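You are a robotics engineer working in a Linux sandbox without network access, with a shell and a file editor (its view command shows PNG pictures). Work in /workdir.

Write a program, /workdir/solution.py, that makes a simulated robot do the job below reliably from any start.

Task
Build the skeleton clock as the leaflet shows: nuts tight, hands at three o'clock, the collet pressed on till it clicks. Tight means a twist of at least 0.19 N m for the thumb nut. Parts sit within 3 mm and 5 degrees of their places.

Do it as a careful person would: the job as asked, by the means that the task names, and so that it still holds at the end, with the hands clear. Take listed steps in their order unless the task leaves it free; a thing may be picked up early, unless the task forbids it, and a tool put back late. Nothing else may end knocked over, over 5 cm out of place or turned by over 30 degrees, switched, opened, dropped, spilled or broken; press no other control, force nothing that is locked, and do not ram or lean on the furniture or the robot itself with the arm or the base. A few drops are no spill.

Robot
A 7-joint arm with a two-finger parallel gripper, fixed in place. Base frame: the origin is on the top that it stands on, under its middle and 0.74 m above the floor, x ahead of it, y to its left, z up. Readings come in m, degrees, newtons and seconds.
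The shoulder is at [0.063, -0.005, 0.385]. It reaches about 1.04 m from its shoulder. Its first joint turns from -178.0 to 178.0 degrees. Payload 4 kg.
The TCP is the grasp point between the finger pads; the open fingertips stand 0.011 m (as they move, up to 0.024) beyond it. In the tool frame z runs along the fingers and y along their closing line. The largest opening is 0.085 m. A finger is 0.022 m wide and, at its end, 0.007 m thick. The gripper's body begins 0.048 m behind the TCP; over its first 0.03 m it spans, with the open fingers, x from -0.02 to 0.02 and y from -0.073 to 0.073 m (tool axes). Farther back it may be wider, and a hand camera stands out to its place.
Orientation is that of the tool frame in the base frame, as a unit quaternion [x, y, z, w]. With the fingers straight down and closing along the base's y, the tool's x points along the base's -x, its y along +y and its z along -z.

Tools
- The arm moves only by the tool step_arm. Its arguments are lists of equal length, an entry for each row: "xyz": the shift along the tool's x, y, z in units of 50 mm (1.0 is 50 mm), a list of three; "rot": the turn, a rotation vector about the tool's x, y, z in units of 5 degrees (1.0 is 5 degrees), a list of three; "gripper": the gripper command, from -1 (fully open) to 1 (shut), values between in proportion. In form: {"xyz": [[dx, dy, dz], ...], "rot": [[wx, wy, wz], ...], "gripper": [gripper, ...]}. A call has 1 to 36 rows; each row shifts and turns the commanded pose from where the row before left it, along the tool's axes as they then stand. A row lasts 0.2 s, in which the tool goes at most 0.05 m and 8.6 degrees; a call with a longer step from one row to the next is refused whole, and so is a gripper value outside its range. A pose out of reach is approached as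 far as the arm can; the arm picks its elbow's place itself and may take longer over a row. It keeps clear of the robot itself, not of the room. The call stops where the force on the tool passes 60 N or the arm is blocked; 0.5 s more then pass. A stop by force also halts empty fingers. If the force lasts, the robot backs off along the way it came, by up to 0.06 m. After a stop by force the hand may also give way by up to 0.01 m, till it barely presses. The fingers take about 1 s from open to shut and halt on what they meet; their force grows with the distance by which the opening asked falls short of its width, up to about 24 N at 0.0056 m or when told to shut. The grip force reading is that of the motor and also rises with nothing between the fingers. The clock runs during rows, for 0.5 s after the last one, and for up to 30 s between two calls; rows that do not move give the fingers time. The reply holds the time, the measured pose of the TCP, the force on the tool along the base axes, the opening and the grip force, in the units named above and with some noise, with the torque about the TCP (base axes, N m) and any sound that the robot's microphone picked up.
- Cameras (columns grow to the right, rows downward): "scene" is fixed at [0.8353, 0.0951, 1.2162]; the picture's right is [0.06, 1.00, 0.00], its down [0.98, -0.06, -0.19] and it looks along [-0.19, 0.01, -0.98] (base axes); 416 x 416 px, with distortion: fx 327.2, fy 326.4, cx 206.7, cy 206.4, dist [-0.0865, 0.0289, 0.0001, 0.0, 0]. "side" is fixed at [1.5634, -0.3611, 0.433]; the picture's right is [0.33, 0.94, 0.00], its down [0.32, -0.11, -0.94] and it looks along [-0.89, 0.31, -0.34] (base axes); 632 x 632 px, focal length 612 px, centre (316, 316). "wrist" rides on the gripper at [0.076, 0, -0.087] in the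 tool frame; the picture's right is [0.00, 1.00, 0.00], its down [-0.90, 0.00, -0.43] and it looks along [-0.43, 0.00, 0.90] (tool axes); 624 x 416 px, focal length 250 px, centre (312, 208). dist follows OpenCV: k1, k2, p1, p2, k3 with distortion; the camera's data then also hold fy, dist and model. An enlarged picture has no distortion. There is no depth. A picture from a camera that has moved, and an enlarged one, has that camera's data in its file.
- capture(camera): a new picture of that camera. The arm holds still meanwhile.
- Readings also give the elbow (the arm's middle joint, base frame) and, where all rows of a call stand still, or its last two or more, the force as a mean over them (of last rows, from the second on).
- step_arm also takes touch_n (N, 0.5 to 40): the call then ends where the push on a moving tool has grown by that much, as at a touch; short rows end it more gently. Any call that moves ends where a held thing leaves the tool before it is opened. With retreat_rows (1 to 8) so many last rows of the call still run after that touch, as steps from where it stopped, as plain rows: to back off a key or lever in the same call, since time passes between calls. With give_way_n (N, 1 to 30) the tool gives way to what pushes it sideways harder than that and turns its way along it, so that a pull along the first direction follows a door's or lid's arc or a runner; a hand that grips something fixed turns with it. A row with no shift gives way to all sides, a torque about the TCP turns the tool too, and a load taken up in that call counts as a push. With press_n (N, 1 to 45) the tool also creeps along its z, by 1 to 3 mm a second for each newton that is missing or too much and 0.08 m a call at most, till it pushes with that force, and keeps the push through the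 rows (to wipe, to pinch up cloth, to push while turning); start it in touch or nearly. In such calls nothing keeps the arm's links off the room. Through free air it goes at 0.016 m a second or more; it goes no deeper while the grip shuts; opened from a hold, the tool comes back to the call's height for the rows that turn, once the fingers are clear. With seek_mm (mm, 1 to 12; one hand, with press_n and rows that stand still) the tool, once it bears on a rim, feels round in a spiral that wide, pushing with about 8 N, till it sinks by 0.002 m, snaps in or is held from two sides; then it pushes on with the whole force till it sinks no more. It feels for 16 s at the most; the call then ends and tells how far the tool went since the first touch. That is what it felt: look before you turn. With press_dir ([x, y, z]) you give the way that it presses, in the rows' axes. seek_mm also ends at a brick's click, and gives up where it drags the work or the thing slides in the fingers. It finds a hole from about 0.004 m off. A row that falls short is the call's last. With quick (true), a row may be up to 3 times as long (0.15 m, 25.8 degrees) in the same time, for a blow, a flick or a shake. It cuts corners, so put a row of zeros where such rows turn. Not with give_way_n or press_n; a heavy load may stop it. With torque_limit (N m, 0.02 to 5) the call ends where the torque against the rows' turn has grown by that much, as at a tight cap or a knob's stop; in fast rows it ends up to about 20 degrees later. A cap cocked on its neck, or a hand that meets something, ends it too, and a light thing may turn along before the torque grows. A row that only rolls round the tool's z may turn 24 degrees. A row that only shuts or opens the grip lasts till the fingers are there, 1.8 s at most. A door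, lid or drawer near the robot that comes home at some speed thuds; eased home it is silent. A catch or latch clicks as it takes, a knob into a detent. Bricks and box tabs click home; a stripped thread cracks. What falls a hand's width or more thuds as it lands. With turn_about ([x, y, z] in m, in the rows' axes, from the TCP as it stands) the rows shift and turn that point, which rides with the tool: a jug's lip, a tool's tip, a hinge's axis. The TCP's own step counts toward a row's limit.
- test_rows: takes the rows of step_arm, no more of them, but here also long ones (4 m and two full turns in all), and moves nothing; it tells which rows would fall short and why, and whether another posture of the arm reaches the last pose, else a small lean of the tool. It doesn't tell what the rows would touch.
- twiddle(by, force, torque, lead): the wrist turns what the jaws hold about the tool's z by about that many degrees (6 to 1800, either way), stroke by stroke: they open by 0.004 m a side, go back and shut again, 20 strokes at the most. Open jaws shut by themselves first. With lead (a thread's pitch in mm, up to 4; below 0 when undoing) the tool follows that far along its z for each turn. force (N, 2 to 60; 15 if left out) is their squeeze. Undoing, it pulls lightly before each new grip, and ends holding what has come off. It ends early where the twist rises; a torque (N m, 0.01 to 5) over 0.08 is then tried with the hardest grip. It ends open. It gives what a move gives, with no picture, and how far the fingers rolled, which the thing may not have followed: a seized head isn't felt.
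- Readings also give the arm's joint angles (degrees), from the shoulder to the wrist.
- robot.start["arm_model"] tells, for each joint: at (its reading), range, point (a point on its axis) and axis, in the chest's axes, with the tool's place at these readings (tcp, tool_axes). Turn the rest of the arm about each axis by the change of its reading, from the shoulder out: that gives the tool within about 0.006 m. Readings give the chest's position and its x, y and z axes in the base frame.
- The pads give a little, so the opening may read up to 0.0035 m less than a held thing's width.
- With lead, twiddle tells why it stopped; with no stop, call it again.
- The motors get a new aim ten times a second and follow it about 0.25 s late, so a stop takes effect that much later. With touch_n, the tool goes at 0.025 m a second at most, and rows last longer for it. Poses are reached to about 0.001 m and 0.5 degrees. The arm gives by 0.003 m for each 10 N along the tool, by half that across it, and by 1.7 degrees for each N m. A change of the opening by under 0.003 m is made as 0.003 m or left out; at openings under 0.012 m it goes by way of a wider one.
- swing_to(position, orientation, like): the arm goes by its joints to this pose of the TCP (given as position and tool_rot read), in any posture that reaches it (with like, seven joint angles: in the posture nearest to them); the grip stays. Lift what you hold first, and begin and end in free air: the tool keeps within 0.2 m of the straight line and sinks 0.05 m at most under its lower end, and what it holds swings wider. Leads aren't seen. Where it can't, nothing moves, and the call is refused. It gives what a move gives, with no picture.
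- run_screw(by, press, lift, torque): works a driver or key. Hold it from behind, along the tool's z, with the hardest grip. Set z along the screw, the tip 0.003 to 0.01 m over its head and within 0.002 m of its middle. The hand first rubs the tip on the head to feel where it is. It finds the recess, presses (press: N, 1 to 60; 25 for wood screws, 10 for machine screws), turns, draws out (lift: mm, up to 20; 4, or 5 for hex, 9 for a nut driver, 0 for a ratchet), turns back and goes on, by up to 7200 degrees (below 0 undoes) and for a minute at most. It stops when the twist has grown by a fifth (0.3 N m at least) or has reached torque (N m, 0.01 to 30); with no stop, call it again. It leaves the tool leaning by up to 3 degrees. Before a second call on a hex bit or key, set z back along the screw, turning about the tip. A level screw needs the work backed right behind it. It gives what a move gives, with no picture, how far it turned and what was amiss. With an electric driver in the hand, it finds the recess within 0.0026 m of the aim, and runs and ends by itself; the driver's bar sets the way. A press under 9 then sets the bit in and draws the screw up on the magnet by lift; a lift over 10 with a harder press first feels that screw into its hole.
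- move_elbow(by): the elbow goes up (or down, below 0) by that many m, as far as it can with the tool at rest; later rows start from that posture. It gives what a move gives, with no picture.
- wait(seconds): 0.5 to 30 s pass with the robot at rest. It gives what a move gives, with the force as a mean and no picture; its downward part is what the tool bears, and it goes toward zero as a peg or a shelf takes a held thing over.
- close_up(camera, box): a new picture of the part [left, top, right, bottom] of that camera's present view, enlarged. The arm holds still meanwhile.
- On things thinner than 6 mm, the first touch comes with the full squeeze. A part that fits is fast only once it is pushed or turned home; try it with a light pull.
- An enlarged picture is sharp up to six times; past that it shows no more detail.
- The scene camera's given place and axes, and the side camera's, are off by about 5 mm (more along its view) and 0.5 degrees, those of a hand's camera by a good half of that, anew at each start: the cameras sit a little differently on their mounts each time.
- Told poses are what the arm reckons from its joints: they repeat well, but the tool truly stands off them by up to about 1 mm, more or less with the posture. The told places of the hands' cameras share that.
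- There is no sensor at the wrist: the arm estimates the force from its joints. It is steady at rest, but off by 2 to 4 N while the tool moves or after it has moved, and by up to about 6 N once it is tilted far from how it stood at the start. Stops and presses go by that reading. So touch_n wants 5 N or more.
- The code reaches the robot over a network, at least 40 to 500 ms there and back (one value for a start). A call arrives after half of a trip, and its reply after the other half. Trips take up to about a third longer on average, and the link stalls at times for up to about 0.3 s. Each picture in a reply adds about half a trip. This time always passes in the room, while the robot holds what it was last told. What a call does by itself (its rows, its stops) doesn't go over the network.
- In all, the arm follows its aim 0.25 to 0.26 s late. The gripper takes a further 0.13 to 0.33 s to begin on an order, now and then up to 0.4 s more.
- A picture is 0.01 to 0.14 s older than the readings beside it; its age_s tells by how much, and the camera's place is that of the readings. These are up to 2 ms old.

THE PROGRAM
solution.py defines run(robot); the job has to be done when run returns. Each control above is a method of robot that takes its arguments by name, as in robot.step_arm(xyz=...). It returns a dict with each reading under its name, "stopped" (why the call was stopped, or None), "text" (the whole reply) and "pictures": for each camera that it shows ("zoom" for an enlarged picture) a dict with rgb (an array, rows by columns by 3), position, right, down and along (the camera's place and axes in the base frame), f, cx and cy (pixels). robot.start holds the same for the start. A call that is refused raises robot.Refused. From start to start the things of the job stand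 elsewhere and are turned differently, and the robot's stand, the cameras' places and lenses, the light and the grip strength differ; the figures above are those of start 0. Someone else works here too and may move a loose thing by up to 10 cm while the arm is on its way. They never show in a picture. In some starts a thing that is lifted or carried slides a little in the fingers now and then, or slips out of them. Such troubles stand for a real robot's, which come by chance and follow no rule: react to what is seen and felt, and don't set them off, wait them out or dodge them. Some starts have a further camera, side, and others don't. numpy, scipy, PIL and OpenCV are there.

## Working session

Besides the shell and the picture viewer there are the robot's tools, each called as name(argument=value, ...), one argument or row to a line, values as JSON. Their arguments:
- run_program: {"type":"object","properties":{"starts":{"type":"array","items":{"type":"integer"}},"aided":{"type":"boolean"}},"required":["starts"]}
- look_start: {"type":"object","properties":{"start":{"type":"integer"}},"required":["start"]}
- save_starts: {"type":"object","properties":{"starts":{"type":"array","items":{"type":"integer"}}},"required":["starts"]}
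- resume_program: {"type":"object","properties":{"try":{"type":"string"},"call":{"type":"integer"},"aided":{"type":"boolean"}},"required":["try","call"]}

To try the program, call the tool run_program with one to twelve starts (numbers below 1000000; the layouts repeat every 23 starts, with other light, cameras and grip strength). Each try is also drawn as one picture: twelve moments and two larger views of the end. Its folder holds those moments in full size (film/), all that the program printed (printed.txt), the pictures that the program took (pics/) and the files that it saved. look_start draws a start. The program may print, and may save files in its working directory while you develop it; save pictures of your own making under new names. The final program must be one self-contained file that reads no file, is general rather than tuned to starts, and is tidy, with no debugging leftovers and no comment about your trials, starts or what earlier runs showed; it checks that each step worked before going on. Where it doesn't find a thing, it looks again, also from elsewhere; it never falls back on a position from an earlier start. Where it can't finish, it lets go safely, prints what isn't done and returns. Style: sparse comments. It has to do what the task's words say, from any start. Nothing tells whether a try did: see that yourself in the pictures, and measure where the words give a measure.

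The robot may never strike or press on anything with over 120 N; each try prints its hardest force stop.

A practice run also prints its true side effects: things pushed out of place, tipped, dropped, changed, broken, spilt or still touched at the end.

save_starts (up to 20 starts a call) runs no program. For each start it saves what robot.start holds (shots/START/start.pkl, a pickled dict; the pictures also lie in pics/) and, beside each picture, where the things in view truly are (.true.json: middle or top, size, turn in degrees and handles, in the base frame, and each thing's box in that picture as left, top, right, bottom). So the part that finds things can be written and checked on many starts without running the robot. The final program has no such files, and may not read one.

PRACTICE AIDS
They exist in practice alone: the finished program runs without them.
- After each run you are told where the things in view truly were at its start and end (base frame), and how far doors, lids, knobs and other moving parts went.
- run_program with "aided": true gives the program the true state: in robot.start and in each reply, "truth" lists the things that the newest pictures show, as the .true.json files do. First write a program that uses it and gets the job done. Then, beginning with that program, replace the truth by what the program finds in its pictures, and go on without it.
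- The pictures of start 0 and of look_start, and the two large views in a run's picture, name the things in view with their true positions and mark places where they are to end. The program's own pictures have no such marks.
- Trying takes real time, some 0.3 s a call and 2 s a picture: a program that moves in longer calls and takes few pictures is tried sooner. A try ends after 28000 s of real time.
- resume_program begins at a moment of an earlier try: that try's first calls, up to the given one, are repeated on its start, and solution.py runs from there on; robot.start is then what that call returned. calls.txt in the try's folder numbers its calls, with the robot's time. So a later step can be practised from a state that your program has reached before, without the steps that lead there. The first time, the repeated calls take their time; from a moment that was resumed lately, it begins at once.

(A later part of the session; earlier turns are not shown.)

```bash
cd /workdir && cat src/c_arm.py src/d_plan.py
```

```text
# ---------------------------------------------------------------- the arm

SHOULDER, UPPER_ARM, FOREARM, HAND = np.array([60.0, 0, 385]), 421.0, 314.0, 310.0
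MOUNT = frame(np.array([[0, 1, 0], [-0.9028, 0, -0.43], [-0.43, 0, 0.9028]]).T, (76.2, 0, -86.5))
OPEN, PAD = 85.0, 11.0


class Setback(Exception):
    """A step did not work out; the job takes it up again."""


class Missing(Exception):
    """A part is nowhere to be seen."""


def tool_at(point, heading, tilt, roll=0.0):
    """The camera's side faces heading; the fingers lean that way by tilt and across it by roll."""
    return at(*point) @ rz(heading) @ rx(180 + roll) @ ry(tilt)


def azimuth(point):
    return bearing(point[:2] - SHOULDER[:2])


def polar(T):
    """A tool pose as azimuth, radius, height, heading from the azimuth, tilt and roll."""
    tilt, roll = np.degrees([np.arctan2(T[2, 0], -T[2, 2]), np.arcsin(np.clip(-T[2, 1], -1, 1))])
    heading = wrap(bearing(T[:2, 1]) + 90 - azimuth(T[:, 3]))
    return np.array([azimuth(T[:, 3]), flat(T[:3, 3] - SHOULDER), T[2, 3], heading, tilt, roll])


def from_polar(turn, radius, height, heading=0.0, tilt=0.0, roll=0.0):
    return tool_at(carry(at(*SHOULDER[:2]) @ rz(turn), (radius, 0, height)), turn + heading, tilt, roll)


def reachable(T):
    wrist = T[:3, 3] - HAND * T[:3, 2] - SHOULDER
    span = norm(wrist)
    if not 268 < span < UPPER_ARM + FOREARM - 12 or abs(polar(T)[3]) > 155:
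        return False
    droop = np.arccos((FOREARM ** 2 + span ** 2 - UPPER_ARM ** 2) / (2 * FOREARM * span))
    slope = np.arcsin(wrist[2] / span) - droop
    forearm = np.r_[np.cos(slope) * wrist[:2] / norm(wrist[:2]), np.sin(slope)]
    return forearm @ T[:3, 2] > np.cos(np.radians(108))


def fingertip(width):
    """How far the fingertips stand beyond the TCP."""
    return 11 + np.sqrt(57.15 ** 2 - (width / 2 - 5.35) ** 2) - 43.4


def hand_boxes(narrow, wide):
    """The room that the hand takes at openings from narrow to wide: corners in (x, |y|, z)."""
    a, b, tip = narrow / 2, wide / 2, fingertip(narrow)
    return np.array([
        [(-PAD, a, tip - 38), (PAD, b + 8, tip)],
        [(-PAD, a, tip - 38), (PAD, b + 14, tip - 11)],
        [(-20, a, tip - 60), (20, b + 32, tip - 37)],
        [(-20, a, -63), (20, 73, tip - 56)],
        [(-38, 0, -140), (38, 73, -63)],
        [(30, 0, -120), (100, 30, -72)],
        [(-50, 0, -360), (50, 50, -140)]])


@lru_cache(maxsize=None)
def finger_shape(width):
    s = Shape(1.0, None)
    for (x0, y0, z0), (x1, y1, z1) in hand_boxes(width, width)[:5]:
        for a, b in ((y0, y1), (-y1, -y0)):
            s.block(np.array([(x0, a), (x1, a), (x1, b), (x0, b)]), z0, z1)
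    return s


def gaps(boxes, points):
    """The distance of each point, given in the tool's frame, from the nearest box."""
    q = np.c_[points[:, 0], np.abs(points[:, 1]), points[:, 2]][:, None]
    return norm(np.maximum(np.maximum(boxes[:, 0] - q, q - boxes[:, 1]), 0), axis=2).min(1)


def lowest(boxes, T):
    up = T[2, :3]
    return T[2, 3] + (np.minimum(boxes[:, 0] * up, boxes[:, 1] * up)[:, ::2].sum(1) - abs(up[1]) * boxes[:, 1, 1]).min()


class Arm:
    """The robot, in the frame that its hand camera measures in."""

    def __init__(self, robot):
        self.robot, self.skews, self.seating, self.opening = robot, [], np.eye(4), OPEN
        self.note(robot.start)

    def note(self, reply):
        self.reply = reply
        skew = np.median(self.skews[-9:], axis=0) if self.skews else 0
        self.T = frame(Rotation.from_quat(reply['tool_rot']).as_matrix(), 1000 * np.array(reply['position']) + skew)
        self.aim, self.width, self.push = self.T, 1000 * reply['grip_width'], reply['ft_force'][2]
        return reply

    def rows(self, poses, step=45.0, turn=8.0, rest=0):
        shifts, turns, T = [], [], self.aim
        for goal in poses:
            shift, spin = goal[:3, 3] - T[:3, 3], rotvec(inv(T) @ goal)
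            n = int(max(norm(shift) / step, norm(spin) / turn)) + 1
            for _ in range(n):
                shifts.append((shift @ T[:3, :3] / n / 50).tolist())
                turns.append((spin / n / 5).tolist())
                T = at(*shift / n) @ T @ rotor(spin / n)
        return shifts + [[0.0] * 3] * rest, turns + [[0.0] * 3] * rest

    def move(self, *poses, step=45.0, turn=8.0, rest=0, **guard):
        """Goes through the poses in straight lines; gives the reason if it was stopped."""
        shifts, turns = self.rows(poses, step, turn, rest)
        for i in range(0, len(shifts), 36):
            grip = [1 - 2 * self.opening / OPEN] * len(shifts[i:i + 36])
            self.note(self.robot.step_arm(xyz=shifts[i:i + 36], rot=turns[i:i + 36], gripper=grip, **guard))
            if self.reply['stopped']:
                return self.reply['stopped']
        if max(self.miss(poses[-1])) < 2.5:
            self.aim = midway(self.T, poses[-1])

    def shift(self, x=0.0, y=0.0, z=0.0, **how):
        return self.move(at(x, y, z) @ self.aim, **how)

    def miss(self, goal):
        return norm(goal[:3, 3] - self.T[:3, 3]), norm(rotvec(inv(self.T) @ goal))

    def settle(self, goal, within=0.5):
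        for _ in range(3):
            distance, angle = self.miss(goal)
            if distance < within and angle < 0.35:
                break
            self.move(goal, step=15, rest=2)

    def lower(self, depth, step=4.0):
        """Goes down till it bears on something; tells whether it does."""
        goal, idle = self.aim[2, 3] - depth, self.push
        for _ in range(4):
            if not self.shift(z=goal - self.aim[2, 3], step=step, rest=2, touch_n=8) or self.push > idle + 4:
                break
        return self.push > idle + 2.5

    def straighten(self):
        """Raises the elbow where it has drifted aside."""
        if abs(self.reply['joint angles'][2]) > 30:
            self.note(self.robot.move_elbow(by=0.2))

    def unwind(self):
        """Rises and takes up the arm's usual posture."""
        self.shift(z=max(0, 400 - self.T[2, 3]))
        turn = azimuth(self.T[:, 3])
        T = from_polar(turn, 420, 400)
        self.note(self.robot.swing_to(position=(T[:3, 3] / 1000).tolist(), like=[float(turn), 20, 0, 85, 0, 75, 0],
                                      orientation=Rotation.from_matrix(T[:3, :3]).as_quat().tolist()))

    def seek(self):
        """Feels round for a pin's way into the held thing."""
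        self.shift(rest=3, press_n=8, seek_mm=4, press_dir=(-self.T[2, :3]).tolist())

    def press(self, force):
        """Pushes along the fingers; tells whether something clicked."""
        self.shift(rest=8, press_n=force)
        return 'click' in self.reply['text']

    def twiddle(self, angle, torque):
        """Screws a nut on; tells whether the twist rose to that torque."""
        self.note(self.robot.twiddle(by=angle, force=15, torque=torque, lead=1.0))
        self.opening = self.width
        return 'torque asked' in (self.reply['stopped'] or '')

    def grip(self, opening):
        self.opening = opening
        self.shift()

    def look(self, point=None, half=None):
        """A picture from the hand, enlarged to show about half mm around point."""
        box = np.array([0, 0, 624, 416])
        if point is not None:
            view = Picture(np.zeros((1, 1, 3)), 250, (312, 208), self.T @ MOUNT)
            size = np.clip(half * view.f / max(view.depth(point), 30), 42, 208) * np.array([1.5, 1])
            middle = np.clip(view.project(point), size, box[2:] - size)
            box = np.round(np.r_[middle - size, middle + size])
        picture = Picture.taken(self.robot.close_up(camera='wrist', box=[int(v) for v in box])['pictures']['zoom'])
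        self.T = picture.T @ inv(MOUNT)
        self.skews.append(self.T[:3, 3] - 1000 * np.array(self.reply['position']))
        picture.T = picture.T @ self.seating
        picture.blockers = [(finger_shape(round(self.width)), self.T)]
        return picture

    def overview(self):
        tiles = []
        for u, v in 136 * np.indices((3, 3)).reshape(2, -1).T:
            reply = self.robot.close_up(camera='scene', box=[int(u), int(v), int(u) + 144, int(v) + 144])
            tiles.append(Picture.taken(reply['pictures']['zoom']))
        return stitched(tiles)


# ---------------------------------------------------------------- planning

# A place to pinch: its middle, its width, how far the fingers may pass it, the direction of a bar.
Hold = namedtuple('Hold', 'point width depth along', defaults=[None])
HUB = Hold((0, 0, 40), 12, 10)
BOSS = [Hold((0, 0, 6.3), 14, 4.5), Hold((0, 0, 8.3), 14, 3)]
HOLDS = {
    'pillar': [Hold((0, 0, 36), 15.8, 14)], 'nut': [Hold((0, 0, 7), 24.8, 4.5)], 'collet': [Hold((0, 0, 6), 13.8, 4.5)],
    'barrel': [HUB, Hold((0, 0, 15.3), 71.4, 7)], 'copper gear': [HUB, Hold((0, 0, 22), 61.4, 7)],
    'brass gear': [HUB, Hold((0, 0, 27), 51.4, 7)], 'escape gear': [HUB, Hold((0, 0, 32), 43, 7)],
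    'anchor': [HUB, Hold((0, 0, 16), 12, 10)], 'bell': [Hold((0, 0, 24.5), 14, 3), Hold((0, 0, 4), 51.4, 3)],
    'hour hand': BOSS, 'minute hand': BOSS, 'plate': [Hold((0, -22, 2), 12, 4.5, 90)],
    'ring': [Hold((0, -22.7, 8.5), 6, 4.5, 90), Hold((23, 0, 8.5), 6, 4.5, 0), Hold((-23, 0, 8.5), 6, 4.5, 0)],
}
PLAY = 7.0
DEPTHS = [(11, 14), (11, 10), (11, 7), (11, 4.5), (8, 6), (8, 4.5), (11, 3), (6, 4.5), (8, 3), (5, 3), (4, 2)]
MOST_TILT = {'nut': 3, 'collet': 3, 'plate': 27, 'ring': 27}


@lru_cache(maxsize=None)
def bulk(name):
    shape = SHAPES[name]
    _, first = np.unique(np.floor(shape.cloud[:, :3] / (1.6 * shape.pitch)), axis=0, return_index=True)
    return shape.cloud[first, :3]


def stand_points():
    plate = np.mgrid[0:134:7, -128:223:7, 68:101:16].reshape(3, -1).T
    column = [circle(30) * 55 + (60, 0, z) for z in range(100, 440, 15)]
    foot = [circle(100) * 125 + (0, 0, z) for z in range(0, 68, 10)]
    return np.concatenate([plate, *column, *foot])


class Thing:
    def __init__(self, name, T, doubt=5.0):
        self.name, self.shape, self.T, self.doubt = name, SHAPES[name], T, doubt
        self.fitted, self.moved, self.trouble = False, False, 0

    @property
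    def middle(self):
        return carry(self.T, self.shape.middle)

    @property
    def points(self):
        return carry(self.T, bulk(self.name))

    @property
    def obstacle(self):
        """Its points, and the margin to keep from them."""
        if self.name == 'tray':
            return self.points - 2.5 * UP, 2.0
        return self.points, self.doubt + 10 * (self.name == 'leaflet')


def clearance(places, thing):
    return flat(places[:, None] - thing.points[::3]).min(1)


class Room:
    """What the hand has to keep clear of."""
    STAND = stand_points()

    def __init__(self, things=(), bumps=()):
        self.parts = [(self.STAND, 6.0)] + [(bump, 1.0) for bump in bumps] + [thing.obstacle for thing in things]
        self.balls = np.array([(*p.mean(0), norm(p - p.mean(0), axis=1).max() + margin) for p, margin in self.parts])

    def crowding(self, T, boxes, least=0.7, easy=8.0):
        """A cost for nearness to things, infinite where the hand comes nearer than least."""
        back, cost = inv(T), 0.0
        low, high = boxes[:, 0].min(0), boxes[:, 1].max(0)
        low[1] = -high[1]
        for i in np.nonzero(gaps(boxes, carry(back, self.balls[:, :3])) < self.balls[:, 3] + easy)[0]:
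            points, margin = carry(back, self.parts[i][0]), self.parts[i][1]
            points = points[((points > low - easy - margin) & (points < high + easy + margin)).all(1)]
            gap = gaps(boxes, points).min(initial=1e3) - margin
            if gap < least:
                return np.inf
            cost += max(0, easy - gap) ** 2 / 8
        return cost

    def clear(self, T, boxes, least):
        return self.crowding(T, boxes, least, least) < np.inf

    def in_sight(self, eye, point):
        ray = eye - point
        for points, _ in self.parts:
            along = (points - point) @ ray / (ray @ ray)
            if ((norm(points - point - np.outer(along, ray), axis=1) < 14) & (along > 0.25) & (along < 1)).any():
                return False
        return True

    def route(self, start, goal, boxes):
        """Poses from start to goal: up, across at the lowest height that is clear, and down."""
        def column(end, height):
            """Where to go up or down, so as to miss the stand's overhang."""
            for out in (0, 15, 30, 50, 80):
                foot = end + (0, out, 0, 0, 0, 0)
                if all(stand.clear(from_polar(*foot[:2], z, *foot[3:]), boxes, 0.5) for z in np.linspace(end[2], height, 6)):
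                    return foot
            return end

        stand, ends = Room(), (polar(start), polar(goal))
        least = 75 if flat(goal[:, 3] - start[:, 3]) > 160 else 18
        for height in max(start[2, 3], goal[2, 3]) + np.array([0, 20, 45, 75, 110, 150, 200, 260]):
            a, b = (column(end, height) for end in ends)
            change = np.abs(b - a) * (np.radians(max(a[1], b[1])), 1, 0, 5, 5, 5)
            n = int(max(norm(change[:2]), norm(change[3:])) / 38) + 1
            across = [from_polar(*c[:2], height, *c[3:]) for c in np.linspace(a, b, n + 1)]
            if all(lowest(boxes, T) > least and self.clear(T, boxes, 10) for T in across[1:-1]):
                if all(self.clear(T, boxes, 0.5) for T in (across[0], across[-1])):
                    break
        way_out, way_in = ([from_polar(*foot)] if foot[1] > end[1] else [] for foot, end in zip((a, b), ends))
        return way_out + across + way_in + [goal]


def squared(held, hold):
    """The pose in the tool that a thing takes once the fingers have shut on it."""
    if hold.along is None:
        axis = held[:3, 2]
        aligned = axis * (1, 0, 1)
    else:
        axis = (held @ rz(hold.along))[:3, 1]
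        aligned = axis * (0, 1, 0)
    point = carry(held, hold.point)
    turn = Rotation.align_vectors([aligned], [axis])[0].as_matrix()
    return frame(turn, point * (1, 0, 1)) @ at(*-point) @ held


class Grasp:
    """A tool pose at a thing, with the thing's pose in the tool and where it is to go."""

    def __init__(self, thing, hold, tool):
        self.thing, self.hold, self.tool, self.held = thing, hold, tool, inv(tool) @ thing.T
        self.opening = float(np.clip(hold.width + PLAY, 14, OPEN))
        self.boxes = hand_boxes(hold.width + 2.2, self.opening + 1)
        self.origin, self.tries = thing.T, 0
        self.cost = self.goal = self.aside = None

    def retreat(self, gap):
        """The way back along the fingers till their tips are that far short of the thing."""
        points = carry(self.held, bulk(self.thing.name))
        return at(z=points[np.abs(points[:, 0]) < 25, 2].min() - gap - fingertip(self.hold.width))


def awkwardness(T):
    heading, tilt, roll = polar(T)[3:]
    return (heading / 50) ** 2 + (1 + abs(heading) / 90) * abs(tilt) / 8 + abs(roll)


def pinch(thing, hold, floor, heading, tilt, roll):
    """The deepest grasp from that direction that is clear of the thing's other pieces and of the floor."""
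    for across, depth in DEPTHS:
        if depth <= hold.depth and (across == PAD or tilt):
            offset = at((PAD - across) * np.sign(tilt), 0, depth - fingertip(hold.width))
            grasp = Grasp(thing, hold, tool_at(carry(thing.T, hold.point), heading, tilt, roll) @ offset)
            if not reachable(grasp.tool):
                break
            if lowest(grasp.boxes, grasp.tool) > floor + 1.4:
                if gaps(grasp.boxes, carry(grasp.held, bulk(thing.name))).min() > 0.5:
                    grasp.cost = 0.5 * (PAD - across) + 6 * (1 - depth / hold.depth)
                    grasp.held = squared(grasp.held, hold)
                    return grasp


def grasps(thing, room, tilt):
    floor = min(thing.points[:, 2].min(), TRAY_TOP + 1) if thing.name == 'plate' else thing.points[:, 2].min()
    for rank, hold in enumerate(HOLDS[thing.name]):
        if hold.along is not None:
            ways = [(yaw(thing.T) + hold.along + a, roll) for a in (0, 180) for roll in (0, -5, 5, -9, 9)]
        elif 12 < lean(thing.T) < 168:
            ways = [(bearing(thing.T[:2, 2]) + a, 0) for a in (0, 180)]
        elif rank and lean(thing.T) < 90:
            continue
        else:
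            ways = [(azimuth(thing.middle) + a, 0) for a in range(-150, 151, 15)]
        for heading, roll in ways:
            grasp = pinch(thing, hold, floor, heading, tilt, roll)
            if grasp and reachable(at(z=50) @ grasp.tool):
                grasp.cost += 2 * rank + awkwardness(grasp.tool) + room.crowding(grasp.tool, grasp.boxes)
                passing = at(z=22) @ grasp.tool, at(z=50) @ grasp.tool, grasp.tool @ grasp.retreat(25)
                if grasp.cost < np.inf and all(room.clear(T, grasp.boxes, 0.7) for T in passing):
                    yield grasp


def seats(pose, grasp):
    """The poses that will do for the held thing at its seat."""
    return [pose @ rz(a) for a in range(0, 360, 360 if grasp.thing.shape.period == 360 else 15)]


def rests(spots, slant, grasp):
    """Poses in which the held thing, leaning by slant, rests on one of the spots."""
    across, poses = grasp.held[1, :3] * (1, 1, 0), []
    for sign in (1, -1) if slant else (1,):
        T = rz(-90 - bearing(across)) @ rotor(sign * slant * across / norm(across)) @ at(*-grasp.thing.shape.middle)
        T = at(z=-carry(T, bulk(grasp.thing.name))[:, 2].min()) @ T
        if (T @ inv(grasp.held))[2, 2] < -0.4:
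            poses += [at(*spot) @ rz(azimuth(spot) + a) @ T for spot in spots for a in range(-90, 91, 30)]
    return poses


def best_goal(grasp, goals, room, most_tilt):
    """The cost and the pose of the handiest of these goals for the held thing."""
    best, back = (np.inf, None), inv(grasp.held)
    for cost, i in sorted((awkwardness(goal @ back), i) for i, goal in enumerate(goals)):
        T = goals[i] @ back
        if cost > best[0] or 180 - lean(T) > most_tilt:
            break
        floor = carry(goals[i], bulk(grasp.thing.name))[:, 2].min() - 10 * (grasp.thing.name == 'plate')
        if reachable(T) and reachable(at(z=70) @ T) and lowest(grasp.boxes, T) > floor + 0.7:
            best = min(best, (cost + room.crowding(T, grasp.boxes), goals[i]), key=lambda pair: pair[0])
    return best


def plan(thing, goals, room, most_tilt, now):
    """The handiest grasp that takes the thing to one of goals(grasp), or None."""
    best = None
    for tilt in sorted(range(-45, 66, 5), key=abs):
        if best and abs(tilt) / (4 if lean(thing.T) < 12 else 8) > best.cost:
            break
        options = list(grasps(thing, room, tilt))
        for grasp in options:
            grasp.cost += abs(polar(grasp.tool)[3] - polar(now)[3]) / 60
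        for grasp in sorted(options, key=lambda g: g.cost)[:None if thing.shape.period == 360 else 4]:
            if not best or grasp.cost < best.cost:
                cost, grasp.goal = best_goal(grasp, goals(grasp), room, most_tilt)
                grasp.cost += cost
                if grasp.cost < (best.cost if best else np.inf):
                    best = grasp
    return best
```

```bash
cd /workdir && cat src/e_bench.py
```

```text
# ---------------------------------------------------------------- finding things

# A step of the leaflet: the part, its seat on the slate, and the top of the pins that it goes over.
Step = namedtuple('Step', 'name seat top')
STEPS = [
    *[Step('pillar', at(*spot, SLATE_TOP), 79) for spot in STUDS],
    Step('barrel', at(*BARREL, SLATE_TOP), 77),
    Step('copper gear', at(*CENTRE, SLATE_TOP), 108),
    Step('brass gear', at(*THIRD, SLATE_TOP), 71),
    Step('escape gear', at(*ESCAPE, SLATE_TOP), 71),
    Step('anchor', at(*ANCHOR, SLATE_TOP + 1), 71),
    Step('plate', at(z=PLATE_TOP - 4), 108),
    Step('bell', at(*POST, 36), 68),
    *[Step('nut', at(*spot, PLATE_TOP), 79) for spot in STUDS],
    Step('ring', at(z=PLATE_TOP), 108),
    Step('hour hand', at(z=78) @ rz(-90), 108),
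    Step('minute hand', at(z=88), 108),
    Step('collet', at(z=98), 108),
]
KIT = Counter([step.name for step in STEPS] + ['slate', 'leaflet', 'tray', 'tray'])
LOOKALIKES = [('pillar', 'nut', 'collet'), ('barrel', 'copper gear', 'brass gear'),
              ('anchor', 'hour hand', 'minute hand'), ('escape gear', 'bell'), ('plate',), ('ring',)]
TINTED, SMALL = sum(LOOKALIKES[:3], ()), sum(LOOKALIKES[:4], ())


def parallax(point, A, B):
    a, b = A[:3, 3] - point, B[:3, 3] - point
    return np.degrees(np.arctan2(norm(np.cross(a, b)), a @ b))


class Bench:
    """Keeps track of what lies where, and moves the hand among it."""

    def __init__(self, robot):
        self.arm, self.things, self.bumps, self.mirages = Arm(robot), [], [], []
        self.slate = self.grasp = self.drift = self.spots = None
        self.surveys = 0

    def room(self, without=None):
        return Room([t for t in self.things if t is not without], self.bumps)

    def named(self, name):
        return [t for t in self.things if t.name == name and not t.fitted]

    def support(self, point):
        for thing, low, high, top in ([(self.slate, (-75, -99), (75, 150), SLATE_TOP)] * bool(self.slate) +
                                      [(tray, (-137, -160), (137, 160), TRAY_TOP) for tray in self.named('tray')]):
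            place = carry(inv(thing.T), point)[:2]
            if (place > low).all() and (place < high).all():
                return top
        return 0.0

    def boxes(self):
        boxes = hand_boxes(0, max(self.arm.width, self.arm.opening))
        if self.grasp:
            points = carry(self.grasp.held, bulk(self.grasp.thing.name))
            points[:, 1] = np.abs(points[:, 1])
            boxes = np.r_[boxes, [[points.min(0) * (1, 0, 1), points.max(0)]]]
        return boxes

    def check_grip(self):
        if self.grasp and self.arm.width < 2:
            thing, place, self.grasp = self.grasp.thing, self.arm.T[:3, 3], None
            thing.T, thing.doubt = at(*place[:2], self.support(place)) @ at(*-thing.shape.middle * (1, 1, 0)), 15.0
            self.arm.opening = 40
            raise Setback(f'the {thing.name} slipped out')

    def travel(self, goal):
        arm = self.arm
        for _ in range(2):
            arm.straighten()
            route = self.room(self.grasp and self.grasp.thing).route(arm.aim, goal, self.boxes())
            stopped = arm.move(*route, step=40, rest=3)
            self.check_grip()
            if not stopped and max(arm.miss(goal)) < 3.5:
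                return
            arm.unwind()
        raise Setback('the arm did not get there')

    def look(self, point=None, half=None):
        picture = self.arm.look(point, half)
        if self.grasp:
            self.grasp.thing.T = self.arm.T @ self.grasp.held
        near = self.arm.T[:3, 3] if point is None else point
        picture.blockers += [(t.shape, t.T) for t in self.things if t.doubt <= 1 and t.name not in ('tray', 'leaflet')
                             and norm(t.middle - near) < t.shape.radius + 90]
        return picture

    def view(self, point, half, distance=100, unlike=None):
        """A picture of what lies around point, from another direction than that of the camera unlike."""
        def cost(T):
            return awkwardness(T) + self.arm.miss(T)[1] / 40 + self.arm.miss(T)[0] / 200 + norm(T[:3, 3] - point) / 15

        self.arm.opening = self.arm.opening if self.grasp else 60
        room, boxes = self.room(self.grasp and self.grasp.thing), self.boxes()
        poses = [tool_at(point, azimuth(point) + heading, tilt) @ at(-15, side, -distance - more)
                 for heading in range(-90, 91, 30) for tilt in (-15, 0, 15, 30, 45)
                 for side in (-85, 85) for more in (0, 40, 90, 150)]
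        for T in sorted(poses, key=cost):
            if unlike is None or parallax(point, T @ MOUNT, unlike) > 28:
                if reachable(T) and lowest(boxes, T) > 40 and room.clear(T, boxes, 10):
                    if room.in_sight((T @ MOUNT)[:3, 3], point):
                        self.travel(T)
                        return self.look(point, half)
        raise Setback('no place to look from')

    # -- from afar

    def gather(self, picture, names, centre, radius, surplus, fallen=False):
        """Looks for those things of the named kinds that are not accounted for."""
        missing = [name for name in (KIT - Counter(t.name for t in self.things)).elements() if name in names]
        cells = (busy_cells if fallen else grid_cells)(picture, missing, centre, radius)
        for _, name, T in discover(picture, missing, cells, surplus, fallen):
            thing = Thing(name, T)
            height = self.support(thing.middle) if name in HOLDS else 0
            height += 12 * (name == 'plate' and height == TRAY_TOP) + thing.middle[2] - thing.points[:, 2].min()
            thing.T = at(*picture.meet(picture.project(thing.middle), height) - thing.middle) @ T
            self.things.append(thing)

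    def gather_rest(self, picture, names, centre, radius):
        """Looks for plain steel and for what has fallen over, wherever the hand is not in the way."""
        for low, high in self.boxes()[:5 if picture.depth(self.arm.T[:3, 3]) < 200 else None]:
            for side in (-1, 1):
                corners = np.array(list(product(*zip(low - 4, high + 4)))) * (1, side, 1)
                picture.claim_hull(carry(self.arm.T, corners))
        self.gather(picture, names, centre, radius, -0.1, fallen=True)

    def move_slate(self, T):
        for thing in self.things:
            if thing.fitted:
                thing.T = T @ inv(self.slate.T) @ thing.T
        self.slate.T = T

    def survey(self):
        """Takes stock with the fixed camera, the arm drawn back."""
        self.travel(from_polar((np.clip(azimuth(self.arm.T[:, 3]), -40, 40), -55, 55)[self.surveys % 3], 240, 450))
        self.surveys += 1
        picture = self.arm.overview()
        if self.drift is not None:
            picture.T = self.drift @ picture.T
        for thing in list(self.things):
            if not thing.fitted and thing.name != 'peg' and not (self.grasp and thing is self.grasp.thing):
                score, T = search(picture, thing.shape, [thing.T], 25)[0]
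                if score < 0.8 * plain(thing.name) or flat(T[:, 3] - thing.T[:, 3]) > 12:
                    self.things.remove(thing)
        self.claim(picture, [t for t in self.things if t.name in ('leaflet', 'slate')])
        self.gather(picture, ['slate', 'leaflet'], (450, 0), 700, 0.05)
        if self.slate not in self.things:
            self.adopt_slate()
        table, within = table_mask(picture, self.slate.T)
        bare, middle = picture.copy(), self.slate.middle
        for view in (picture, bare):
            view.blank(~within)
        self.claim(bare, self.named('tray'))
        self.gather(bare, ['tray'], middle, 500, 0)
        parts = [t for t in self.things + self.mirages if t.name in HOLDS]
        self.claim(picture, parts)
        self.gather(picture, ['plate', 'ring'], middle, 650, 0.1)
        self.gather(picture, TINTED, middle, 700, 0.05)
        picture.claim_hull(Room.STAND)
        self.gather_rest(picture, SMALL, middle, 700)
        self.chart(picture, table)

    def adopt_slate(self):
        if not self.named('slate'):
            self.things += [self.slate] * bool(self.slate)
            raise Setback('the slate is not in view')
        found = self.named('slate')[0]
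        if self.slate:
            self.move_slate(found.T)
        self.slate = found

    @staticmethod
    def claim(picture, things):
        for thing in things:
            picture.claim(thing.shape, thing.T)

    def chart(self, picture, table):
        """Notes places to put things down, each with the radius that is free around it."""
        grid = np.array([from_polar(a, r, 0)[:3, 3] for r in range(300, 621, 20) for a in np.arange(-120, 121, 1200 / r)])
        free = picture.value(cv2.distanceTransform(np.uint8(table), cv2.DIST_L2, 3), grid) * picture.depth(grid) / picture.f
        for tray in self.named('tray'):
            inset = ((137, 160) - np.abs(carry(inv(tray.T), grid)[:, :2])).min(1)
            grid[inset > 0, 2], free[inset > 0] = TRAY_TOP, inset[inset > 0]
        for thing in self.things:
            if thing.name != 'tray':
                free = np.minimum(free, clearance(grid, thing) - 25 * (lean(thing.T) > 7))
        self.spots = np.c_[grid, free][free > 12]

    def free_spots(self, thing):
        spots, free = self.spots[:, :3], self.spots[:, 3]
        for other in self.things:
            if other is not thing and other.name != 'tray':
                free = np.minimum(free, clearance(spots, other))
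        spare, chosen = free - flat(bulk(thing.name) - thing.shape.middle).max(), []
        for i in np.argsort(flat(spots - thing.middle) / 60 - np.minimum(spare, 40)):
            if spare[i] > 8 and len(chosen) < 4 and all(norm(spots[i] - spot) > 60 for spot in chosen):
                chosen.append(spots[i])
        return chosen

    def scan(self, point, name):
        """Looks for a missing part with the hand's camera."""
        point = np.r_[point[:2], 0]
        picture = self.view(point, None, 230)
        self.claim(picture, [t for t in self.things + self.mirages if t.name not in ('slate', 'tray')])
        self.gather_rest(picture, [name], point, 170)

    def find(self, name):
        """Looks all round till a loose part of that kind is known; tells whether one is."""
        ahead = azimuth(self.slate.middle)
        places = [from_polar(ahead + a, r, 0)[:3, 3] for r, step in ((480, 28), (720, 19), (270, 45))
                  for a in step * np.array([0, 1, -1, 2, -2, 3, -3])]
        sweep = [self.survey, self.survey] + [partial(self.scan, place, name) for place in places]
        for look in sweep + [self.mirages.clear, self.survey]:
            if not self.named(name):
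                with suppress(Setback):
                    look()
        return bool(self.named(name))

    # -- the slate

    def calibrate(self):
        """Measures the slate, and how the camera sits on the hand, from several sides."""
        slate, arm, pictures = self.slate, self.arm, []
        guess, middle = slate.middle, carry(slate.T, (0, 30, 40))
        for heading, tilt, side in ((0, 0, 100), (-65, 0, 0), (0, 14, 0), (65, 0, 0), (0, 0, -100), (0, -12, 0)):
            T = tool_at(middle, azimuth(middle) + heading, tilt) @ at(-35, side, -165)
            while not self.room(self.grasp and self.grasp.thing).clear(T, self.boxes(), 15):
                T = at(z=20) @ T
            if reachable(T):
                self.travel(T)
                pictures.append(self.look(middle, 150))
                T = search(pictures[-1], slate.shape, [slate.T @ rz(a) for a in (-2, 0, 2)], 35, 0.3)[0][1]
                self.move_slate(fit(pictures[-1:], slate.shape, T, FLAT, 2.5))
        before = pictures[0].T
        mount = freedom((3,) * 3, (0.2,) * 3) if self.drift is None else None
        T = fit(pictures, slate.shape, slate.T, freedom((10, 10, 0.4), (0.03, 0.03, 5)), 3.0, mount=mount)
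        if not all(self.slate_stays(picture, T) for picture in (pictures[0], pictures[-1])):
            self.survey()
            raise Setback('the slate has moved')
        self.move_slate(T)
        arm.seating, slate.doubt = arm.seating @ inv(before) @ pictures[0].T, 0.0
        if self.drift is None:
            self.drift = at(*(slate.middle - guess)[:2])
            self.spots[:, :3] = carry(self.drift, self.spots[:, :3])
            for thing in self.things:
                if thing is not slate:
                    thing.T = self.drift @ thing.T

    def slate_stays(self, picture, T):
        here, nearby = (search(picture, self.slate.shape, [T], reach, 0.4)[0][0] for reach in (2, 40))
        return here > 0.4 and nearby < here + 0.15

    # -- from close by

    def refresh(self, picture, thing):
        """Brings the loose things around this one up to date."""
        for other in sorted(self.things, key=lambda t: -t.shape.radius):
            near = norm(other.middle - thing.middle) < other.shape.radius + 70
            if near and other.doubt > 1 and other not in (thing, self.slate) and other.name != 'leaflet':
                coarse = min(1, 2.5 / other.shape.grain)
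                T = search(picture, other.shape, [other.T], 12, coarse)[0][1]
                T = fit([picture], other.shape, T, FLAT, other.shape.grain * coarse, 0.5)
                if rate([picture], other.shape, T) > plain(other.name):
                    other.T, other.doubt = T, 1.0

    def identify(self, thing):
        """Settles from close by what the thing is and how it lies; gives the pictures."""
        def best(options):
            return max(((rate(pictures, SHAPES[name], T) / plain(name) + 0.03 * (name == thing.name), name, T)
                        for name, T in options), key=lambda option: option[0])

        spot, reach = np.r_[thing.middle[:2], thing.points[:, 2].min()], 18 + max(thing.doubt, 4)
        thing.doubt, half = max(thing.doubt, 5.0), max(75, thing.shape.radius + 30)
        names = next(group for group in LOOKALIKES if thing.name in group)
        pictures = [self.view(thing.middle, half, 100 + thing.shape.radius / 3)]
        self.refresh(pictures[0], thing)
        options = [(name, upright_near(pictures[0], SHAPES[name], spot, reach)) for name in names]
        score, name, T = best(options)
        if (score < 1.3 or lean(thing.T) > 7 or name == 'collet') and name in SMALL:
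            if score < 1.3 or name == thing.name:
                options += [(kind, T) for kind in {name, thing.name} for T in fallen_near(pictures[0], SHAPES[kind], spot, reach)]
            score, name, T = best(options)
            if score > 0.8:
                pictures.append(self.view(carry(T, SHAPES[name].middle), half, unlike=pictures[0].T))
                score, name, T = best([(kind, triangulate(pictures, SHAPES[kind], T)) for kind, T in options])
        if score < 0.95:
            self.things.remove(thing)
            self.mirages.append(thing)
            self.scan(spot, thing.name)
            raise Setback(f'the {thing.name} is not where it was')
        thing.T, thing.doubt = T, 1.5
        if name != thing.name:
            self.rename(thing, name)
            raise Setback(f'that is the {name}')
        return pictures

    def rename(self, thing, name):
        """Gives the thing its true name; another that bore it wrongly takes the old one."""
        doubtful = [other for other in self.named(name) if other.doubt > 1]
        if sum(other.name == name for other in self.things) >= KIT[name] and doubtful:
            self.things.remove(doubtful[-1])
            self.things.append(Thing(thing.name, doubtful[-1].T))
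        thing.name, thing.shape = name, SHAPES[name]
```

```bash
cd /workdir && cat src/f_job.py src/z_run.py dev/tail.py dev/ev.sh dev/tr.sh dev/sub.py
```

```text
# ---------------------------------------------------------------- the job

LANDING = {'nut': 6.0, 'collet': 3.0}


class Job(Bench):
    ATTEMPTS = 14

    def offset(self, thing, step):
        return inv(self.slate.T @ step.seat) @ thing.T

    def on_pin(self, thing, step):
        offset = self.offset(thing, step)
        return flat(offset[:, 3]) < 2.2 and lean(offset) < 5

    def seated(self, thing, step):
        offset = self.offset(thing, step)
        turned = thing.shape.period == 360 and abs(yaw(offset)) > 3.5
        return self.on_pin(thing, step) and abs(offset[2, 3]) < 2.4 and not turned

    # -- picking up

    def choose_grasp(self, thing, step):
        """A grasp that takes the thing to its seat, or else to a place where it can be taken better."""
        room, now = self.room(thing), self.arm.T
        poses = [thing.T]
        if thing.name == 'pillar' and lean(thing.T) > 45:
            poses.append(thing.T @ at(z=48) @ rx(180))
        ways = [(partial(seats, self.slate.T @ step.seat), MOST_TILT.get(thing.name, 36))]
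        ways += [(partial(rests, self.free_spots(thing), slant), 66) for slant in (0, 70, 90) if slant < lean(thing.T) - 20 or not slant]
        for aside, (goals, most_tilt) in enumerate(ways):
            options = [plan(Thing(thing.name, T), goals, room, most_tilt, now) for T in poses]
            if any(options):
                grasp = min(filter(None, options), key=lambda option: option.cost)
                thing.T, grasp.thing, grasp.aside = grasp.origin, thing, bool(aside)
                return grasp
        self.bumps.clear()
        raise Setback(f'no way to take the {thing.name}')

    def examine(self, thing, step, pictures):
        """Takes a last look from where the fingers set out; gives the grasp."""
        grasp = self.choose_grasp(thing, step)
        above = grasp.tool @ grasp.retreat(25)
        if all(parallax(thing.middle, picture.T, above @ MOUNT) < 18 for picture in pictures):
            pictures.append(self.view(thing.middle, thing.shape.radius + 30, unlike=above @ MOUNT))
        self.arm.opening = min(grasp.opening + 13, OPEN)
        self.travel(above)
        pictures.append(self.look(thing.middle, thing.shape.radius + 18))
        T = triangulate(pictures, thing.shape, thing.T)
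        if min(rate([picture], thing.shape, T) for picture in pictures) < 0.8 * plain(thing.name):
            raise Setback(f'the views of the {thing.name} disagree')
        thing.T, thing.doubt = T, 0.3
        return self.choose_grasp(thing, step)

    def take(self, grasp):
        arm, thing = self.arm, grasp.thing
        near = grasp.tool @ grasp.retreat(6)
        if arm.miss(near)[1] > 20:
            self.travel(grasp.tool @ grasp.retreat(25))
        arm.opening = grasp.opening
        arm.move(near, step=20, rest=2)
        arm.settle(near, 0.6)
        if arm.move(grasp.tool, step=5, rest=1, touch_n=9) and arm.miss(grasp.tool)[0] > 2:
            self.bumps.append(carry(arm.T, [(0, y * (arm.width / 2 + 3), fingertip(arm.width)) for y in (-1, 1)]))
            arm.move(near, step=15)
            raise Setback(f'the fingers met something beside the {thing.name}')
        arm.settle(grasp.tool, 0.7)
        arm.grip(0)
        if not grasp.hold.width - 5 < arm.width < grasp.hold.width + 2.5:
            arm.grip(max(grasp.opening, min(arm.width + PLAY, OPEN)))
            arm.move(near, step=15)
            raise Setback(f'the fingers missed the {thing.name}')
        grasp.held = squared(inv(arm.T) @ thing.T, grasp.hold)
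        self.grasp = grasp
        if lean(thing.T) < 7 and thing.name != 'plate' and self.support(thing.middle) == TRAY_TOP and not thing.moved:
            self.things.append(Thing('peg', levelled(thing.T), 0.5))
        thing.moved = True
        arm.shift(z=22, step=8)
        self.check_grip()

    def gauge(self, picture):
        """Measures how the held thing sits between the fingers; tells whether that is plain."""
        grasp, arm, shape = self.grasp, self.arm, self.grasp.thing.shape
        point, down = carry(grasp.held, grasp.hold.point), -arm.T[2, :3] * (1, 0, 1)

        def slid(slide, pivot, roll):
            return arm.T @ at(*point + slide * down) @ ry(pivot) @ rx(roll) @ at(*-point) @ grasp.held

        ways = [(slide, pivot, 0) for slide in range(-4, 15, 2) for pivot in range(-20, 21, 4)]
        if grasp.hold.along is not None:
            ways += [(0, pivot, roll) for pivot in range(-12, 13, 4) for roll in range(-40, 41, 4)]
        coarse = picture.scaled(arm.T[:3, 3], 1.0)
        ways.sort(key=lambda way: -likeness(coarse, shape, slid(*way), 0).max())
        T = fit([picture], shape, slid(0, 0, 0), freedom((0.5, 0.5, 1.0), (0.7, 3, 1), arm.T), 0.8)
        options = [(rate([picture], shape, T) + 0.05, T)]
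        for way in ways[:3]:
            free = freedom((1, 0.5, 2), (4 if way[2] else 0.7, 5, 1), arm.T)
            T = fit([picture], shape, slid(*way), free, 1.2)
            options.append((rate([picture], shape, T), T))
        score, T = max(options, key=lambda option: option[0])
        grasp.thing.T, grasp.held = T, inv(arm.T) @ T
        return score > 0.85 * plain(grasp.thing.name)

    # -- putting down

    def release(self):
        grasp, arm = self.grasp, self.arm
        self.check_grip()
        grasp.thing.T, grasp.thing.doubt, self.grasp = arm.T @ grasp.held, 1.5, None
        if arm.opening < grasp.opening:
            arm.grip(grasp.opening)
        arm.move(arm.aim @ grasp.retreat(25), step=12, rest=2)

    def set_down(self):
        """Stands the held thing on a free spot, or else back where it came from."""
        grasp, arm, thing = self.grasp, self.arm, self.grasp.thing
        if grasp.goal is None:
            spots = self.free_spots(thing)
            for goals in [rests(spots, slant, grasp) for slant in (0, 70, 90)]:
                if grasp.goal is None:
                    grasp.goal = best_goal(grasp, goals, self.room(thing), 66)[1]
        goal, grasp.goal = grasp.origin if grasp.goal is None else grasp.goal, None
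        self.travel(at(z=35) @ goal @ inv(grasp.held))
        self.gauge(self.look(arm.T[:3, 3], thing.shape.radius + 30))
        tool = goal @ inv(grasp.held)
        if self.room(thing).clear(tool, grasp.boxes, 0.05) and reachable(tool):
            arm.settle(at(z=25) @ tool, 0.7)
        bears = arm.lower(55)
        self.check_grip()
        thing.T = arm.T @ grasp.held
        if not bears or thing.T[2, 3] > goal[2, 3] + 8 and grasp.tries < 4:
            grasp.tries += 1
            self.spots = self.spots[flat(self.spots - np.r_[thing.middle, 0]) > 40]
            raise Setback(f'no rest for the {thing.name} here')
        self.release()

    def align(self, step):
        """Brings the held thing just over its pins; tells whether it can go down there."""
        grasp, arm, thing = self.grasp, self.arm, self.grasp.thing
        spin = rz(yaw(inv(self.slate.T @ step.seat) @ grasp.goal))

        def hover(height):
            return self.slate.T @ at(z=height - step.seat[2, 3]) @ step.seat @ spin @ inv(grasp.held)

        def fits():
            T = hover(step.seat[2, 3])
            upright = 180 - lean(T) < MOST_TILT.get(thing.name, 36) + 4
            return upright and reachable(T) and self.room(thing).clear(T, hand_boxes(arm.width, grasp.opening), 0.05)

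        self.travel(hover(130))
        high = self.look()
        if not self.slate_stays(high, self.slate.T):
            self.slate.doubt = 5.0
            self.survey()
            raise Setback('the slate has moved')
        if not (self.gauge(high) and fits()):
            return False
        arm.move(hover(130), hover(step.top + 6), step=15, rest=3)
        self.check_grip()
        if not (self.gauge(self.look(thing.middle, thing.shape.radius + 12)) and fits()):
            return False
        arm.settle(hover(step.top + 3))
        return True

    def insert(self, step):
        """Lowers the held thing down its pins as far as it goes by itself."""
        grasp, arm, thing = self.grasp, self.arm, self.grasp.thing
        rest = LANDING.get(thing.name, 0)

        def height():
            self.check_grip()
            return (inv(self.slate.T @ step.seat) @ arm.T @ grasp.held)[2, 3] - rest

        for _ in range(3):
            arm.lower(height() + 1.5)
            if height() < 2:
                return
            arm.seek()
        grasp.tries, self.slate.doubt = grasp.tries + 1, 1.0
        arm.shift(z=max(step.top + 8 - step.seat[2, 3] - rest - height(), 0), step=10)
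        raise Setback(f'the {thing.name} did not go down')

    def tighten(self):
        """Runs the nut down its thread till the twist rises, then turns it tight; tells whether it did."""
        arm, tight = self.arm, False
        for _ in range(5):
            arm.straighten()
            tight = arm.twiddle(1800, 0.25)
            if tight or arm.reply['stopped']:
                break
        return tight and arm.twiddle(45, 0.32) or tight

    def press(self, thing):
        """Presses the collet on with the shut fingertips; tells whether it clicked."""
        arm = self.arm
        top = carry(thing.T, (0, 0, 12.2))
        arm.opening = 0
        above = tool_at(top + (fingertip(0) + 6) * UP, azimuth(top) + polar(arm.T)[3], 0)
        self.travel(above)
        arm.settle(above)
        arm.lower(14, step=2)
        clicked = any(arm.press(force) for force in (16, 26, 36, 44))
        arm.opening = 40
        arm.shift(z=30, step=12, rest=2)
        return clicked

    def confirm(self, thing, step):
        """Looks whether the thing sits at its place."""
        thing.doubt = 1.5
        picture = self.look(thing.middle, thing.shape.radius + 20)
        seat = self.slate.T @ step.seat @ rz(yaw(self.offset(thing, step)))
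        starts = [thing.T] + [at(z=z) @ seat for z in (0, 3, 6)]
        poses = [fit([picture], thing.shape, T, freedom((0.4, 0.4, 3), (0.5, 0.5, 5)), 0.8) for T in starts]
        thing.T = max(poses, key=partial(rate, [picture], thing.shape))
        return rate([picture], thing.shape, thing.T) > 0.85 * plain(thing.name) and self.seated(thing, step)

    def fasten(self, thing, step):
        """Finishes a part that is on its pin, lets go, and tells whether the step is done."""
        fast = self.tighten() if thing.name == 'nut' else True
        if self.grasp:
            self.release()
        if thing.name == 'collet':
            fast = self.press(thing)
        if self.confirm(thing, step) and fast:
            thing.fitted, thing.doubt = True, 0.3
        else:
            self.slate.doubt = 1.0
        return thing.fitted

    # -- the steps

    def advance(self, step):
        """Makes one go at a step; tells whether it is done."""
        if self.slate is None or self.spots is None:
            self.survey()
        if self.slate.doubt:
            self.calibrate()
        if self.grasp is None:
            if not self.find(step.name):
                raise Missing(f'no loose {step.name} is to be found')
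            seat = carry(self.slate.T, step.seat[:3, 3])
            thing = min(self.named(step.name), key=lambda t: flat(t.middle - seat) * (1 + t.trouble))
            thing.trouble += 1
            pictures = self.identify(thing)
            if self.seated(thing, step) and thing.name not in LANDING:
                thing.fitted, thing.doubt = True, 0.3
                return True
            self.take(self.examine(thing, step, pictures))
        grasp = self.grasp
        if not grasp.aside and (grasp.tries > 1 or not self.align(step)):
            grasp.aside, grasp.goal = True, None
        if grasp.aside:
            self.set_down()
            grasp.thing.trouble = 0
            return False
        self.insert(step)
        return self.fasten(grasp.thing, step)

    def carry_out(self, step):
        self.bumps.clear()
        for _ in range(self.ATTEMPTS):
            try:
                if self.advance(step):
                    return True
            except (Setback, self.arm.robot.Refused):
                pass
            except Missing:
                break
        return False

    def stand_back(self):
        for _ in range(5):
            with suppress(Setback, self.arm.robot.Refused):
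                if self.grasp:
                    self.grasp.goal = None
                    self.set_down()
                self.travel(from_polar(azimuth(self.arm.T[:, 3]), 330, 380))
                return


def run(robot):
    job = Job(robot)
    left = list(dropwhile(job.carry_out, STEPS))
    job.stand_back()
    if left:
        print('Not done:', ', '.join(step.name for step in left))


# ---- development hooks
import pickle as _pk, time as _tm, os as _os, json as _js, traceback as _tb
np.set_printoptions(precision=1, suppress=True, linewidth=200)
_OPT=_js.load(open('/workdir/dev/opt.json')); _LOG=[]; _N=[0]; _T=[0.0]; _F=open('trace.txt','w',buffering=1)
def _say(*a): print(f'[{_N[0]} {_T[0]:.0f}s]',*a,file=_F)
class _Proxy:
    def __init__(s,r): s._r=r; s.start=r.start; s.Refused=r.Refused
    def __getattr__(s,k):
        f=getattr(s._r,k)
        def g(**kw):
            _N[0]+=1
            try: o=f(**kw)
            except Exception as e: _say('REFUSED',k,e); raise
            _T[0]=o.get('time_s',_T[0]); ex={a:b for a,b in kw.items() if a not in('xyz','rot','gripper','box')}
            if k!='close_up':
                skip=('time_s','position','tool_rot','ft_force','moment','grip_width','grip_force','joint angles','elbow','chest position','chest axes','text','pictures','stopped','truth','mean force',"joints allow a turn about the tool's z of")
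                _say('   ',k,len(kw.get('xyz',())),ex or '',*((np.array(o['position'])*1000,'F',np.array(o['ft_force']),'w %.1f'%(o['grip_width']*1000),np.round(o['joint angles']).astype(int)) if 'position' in o else ()),o.get('stopped') or '',{a:b for a,b in o.items() if a not in skip} or '')
            if 'click' in o.get('text','') or 'thud' in o.get('text','') or 'crack' in o.get('text',''): _say('SOUND',[l for l in o['text'].split('\n') if 'click' in l or 'thud' in l or 'crack' in l])
            return o
        return g
_taken=Picture.taken.__func__
def _tk(cls,shot): p=_taken(cls,shot); p.n=_N[0]; return p
Picture.taken=classmethod(_tk)
_fit=fit
def fit(pictures,shape,T,free,*a,**k):
    R=_fit(pictures,shape,T,free,*a,**k); import sys as _s; who=_s._getframe(1).f_code.co_name
    if who!='likeliest':
        name=[n for n,s in SHAPES.items() if s is shape][0]; sc=[rate([p],shape,R) for p in pictures]
        _say('fit',who,name,'#%d'%len(_LOG),R[:3,3],'yaw %.1f lean %.1f'%(yaw(R),lean(R)),'moved',R[:3,3]-T[:3,3],'%.1f'%norm(rotvec(inv(T)@R)),'score',' '.join('%.2f'%x for x in sc))
        _LOG.append(dict(who=who,name=name,T0=T,T=R,pics=[(getattr(p,'n',-1),p.T,p.f,p.centre,[([n for n,s in SHAPES.items() if s is b][:1] or round(b.blocks[0][1][0]*-2),W) for b,W in p.blockers]) for p in pictures]))
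    return R
def _wrap(name,after=None,before=None):
    f=getattr(Job,name)
    def g(self,*a,**k):
        if before: before(self,*a)
        t0=_tm.process_time(); r=f(self,*a,**k)
        if after: after(self,r,_tm.process_time()-t0,*a)
        return r
    setattr(Job,name,g)
def _dump(self):
    r=self.arm.robot; self.arm.robot=None; rep=self.arm.reply; self.arm.reply={k:v for k,v in rep.items() if k!='pictures'}
    st=dict(self.__dict__); st['arm']=dict(self.arm.__dict__); d=lambda L:[{k:v for k,v in t.__dict__.items() if k!='shape'} for t in L]
    st['things']=d(self.things); st['mirages']=d(self.mirages); st['slate']=self.things.index(self.slate); st['grasp']=None
    _pk.dump(st,open(f'state_{_N[0]}.pkl','wb')); self.arm.robot=r; self.arm.reply=rep; _pk.dump(_LOG,open('fits.pkl','wb'))
def _save(self,step):
    if self.slate and not self.grasp: _dump(self)
    _say('STEP',step.name,'held' if self.grasp else '','cpu %.0f'%_tm.process_time())
_wrap('advance',before=_save)
_wrap('slate_stays',lambda s,r,t,p,T:_say('slate_stays',r,*['%.2f'%search(p,s.slate.shape,[T],k,0.4)[0][0] for k in (2,40)]))
_disc=discover
def discover(picture,names,cells,surplus,fallen=False):
    t=_tm.process_time(); r=_disc(picture,names,cells,surplus,fallen)
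    if names: _say('discover %.0fs'%(_tm.process_time()-t),'fallen' if fallen else '',' '.join(f'{n}:{sc:.2f}'+('/%d'%lean(T) if lean(T)>5 else '')+('@%d,%d'%tuple(T[:2,3]) if fallen else '') for sc,n,T in r),'MISSING %s'%list((Counter(names)-Counter(n for _,n,_ in r)).elements()) if len(r)<len(names) else '')
    return r
_wrap('calibrate',lambda s,r,t:_say('seating',s.arm.seating[:3,3],rotvec(s.arm.seating)*10,'drift',s.drift[:2,3]))
_wrap('identify',lambda s,r,t,th:_say('identified %.0fs'%t,th.name,th.T[:3,3],'lean %.0f'%lean(th.T),'%.2f'%rate(r,th.shape,th.T),len(r)))
_wrap('choose_grasp',lambda s,r,t,*a:_say('grasp %.1fs cost %.1f'%(t,r.cost),polar(r.tool),'->',polar(r.goal@inv(r.held)),'hold at',carry(r.held,r.hold.point)-(0,0,fingertip(r.hold.width)),'ASIDE' if r.aside else ''))
_g=Job.gauge
def _gauge(s,p):
    h=s.grasp.held; r=_g(s,p); g=s.grasp; d=carry(g.held,g.hold.point)-carry(h,g.hold.point); w=rotvec(g.held@inv(h))
    _say('gauged',g.thing.name,d,w,'%.2f'%rate([p],g.thing.shape,g.thing.T),'SLID' if norm(d)>1.5 or norm(w)>3 else '','' if r else 'UNSURE'); return r
Job.gauge=_gauge
_wrap('release',before=lambda s,*a:_say('release at',(inv(s.slate.T)@s.arm.T@s.grasp.held)[:3,3]))
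_wrap('confirm',lambda s,r,t,th,st:_say('confirm',th.name,'OK' if r else 'NOT',s.offset(th,st)[:3,3],'yaw %.1f lean %.1f'%(yaw(s.offset(th,st)),lean(s.offset(th,st)))))
_lk=Arm.look
def _look(s,*a):
    p=_lk(s,*a); _keep(p); _say('    look p%d f %.0f'%(p.n,p.f)); return p
Arm.look=_look
def _keep(p): p.n=_N[0]; _pk.dump((p.rgb,p.f,p.centre,p.T),open(f'v{p.n}.pkl','wb'))
_ov=Arm.overview
def _overview(s,*a):
    p=_ov(s,*a); _keep(p); _say('overview p%d'%p.n); return p
Arm.overview=_overview
_si=Setback.__init__
def _sb(self,*a): _say('SETBACK',*a); Exception.__init__(self,*a)
Setback.__init__=_sb
def _load(robot,path):
    st=_pk.load(open(path,'rb')); job=Job(robot); a=st.pop('arm'); a['robot']=robot; job.arm.__dict__.update(a); job.arm.note(robot.start)
    def mk(d): t=Thing(d['name'],d['T']); t.__dict__.update(d); return t
    job.__dict__.update(st); job.things=[mk(d) for d in st['things']]; job.mirages=[mk(d) for d in st['mirages']]; job.slate=job.things[st['slate']]; _N[0]=int(path.split('_')[-1][:-4]); return job
_run=run
def run(robot):
    robot=_Proxy(robot)
    try:
        if _OPT.get('script'): exec(open(_OPT["script"]).read(),{**globals(),"robot":robot})
        elif _OPT.get('state'):
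            job=_load(robot,_OPT['state'])
            job.ATTEMPTS=_OPT.get('attempts',14); _say('LEFT',[s.name for s in dropwhile(job.carry_out,STEPS[sum(t.fitted for t in job.things):_OPT.get('until')])]); job.stand_back()
        else: Job.ATTEMPTS=_OPT.get('attempts',14); STEPS[:]=STEPS[:_OPT.get('until')]; _run(robot)
    except BaseException: _say(_tb.format_exc()); print(_tb.format_exc()[-300:])
    _pk.dump(_LOG,open('fits.pkl','wb')); _say('END cpu %.0f'%_tm.process_time())
#!/bin/sh
# ev.sh RUN : events only
cd /workdir; dev/tr.sh $1 'STEP|SETBACK|SLID|UNSURE|ASIDE|\] confirm|SOUND|REFUSED|MISSING|LEFT|Error|seek_mm|swing_to|stays False|END' 400 | sed -E -e 's/ cpu [0-9]+$//' -e 's/^\[([0-9]+) [0-9]+s\]/\1/' -e 's/confirm [a-z ]+ OK.*/ok/' -e 's/ STEP//' -e "s/step_arm.*seek_mm.*\] w [0-9.]+ \[[^]]*\]/SEEK/" | cut -c1-${2:-110} | tr '\n' ';' | sed -E 's/;[0-9]+ ok;/ ok; /g'; echo
#!/bin/sh
# tr.sh RUN [pattern]  condensed trace
cat /workdir/runs/$1*/trace.txt | sed -e 's/the force on the tool changed by as much as was asked.*/TOUCH/' -e 's/np.float64//g; s/array//g; s/  */ /g' | grep -E "${2:-.}" | cut -c1-${3:-190}
def sub(f,a,b,n=1):
    f='/workdir/src/'+{'a':'a_shapes','b':'b_vision','c':'c_arm','d':'d_plan','e':'e_bench','f':'f_job','z':'z_run'}[f]+'.py' if len(f)==1 else f
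    s=open(f).read(); assert a in s,(f,a); open(f,'w').write(s.replace(a,b,n))
```

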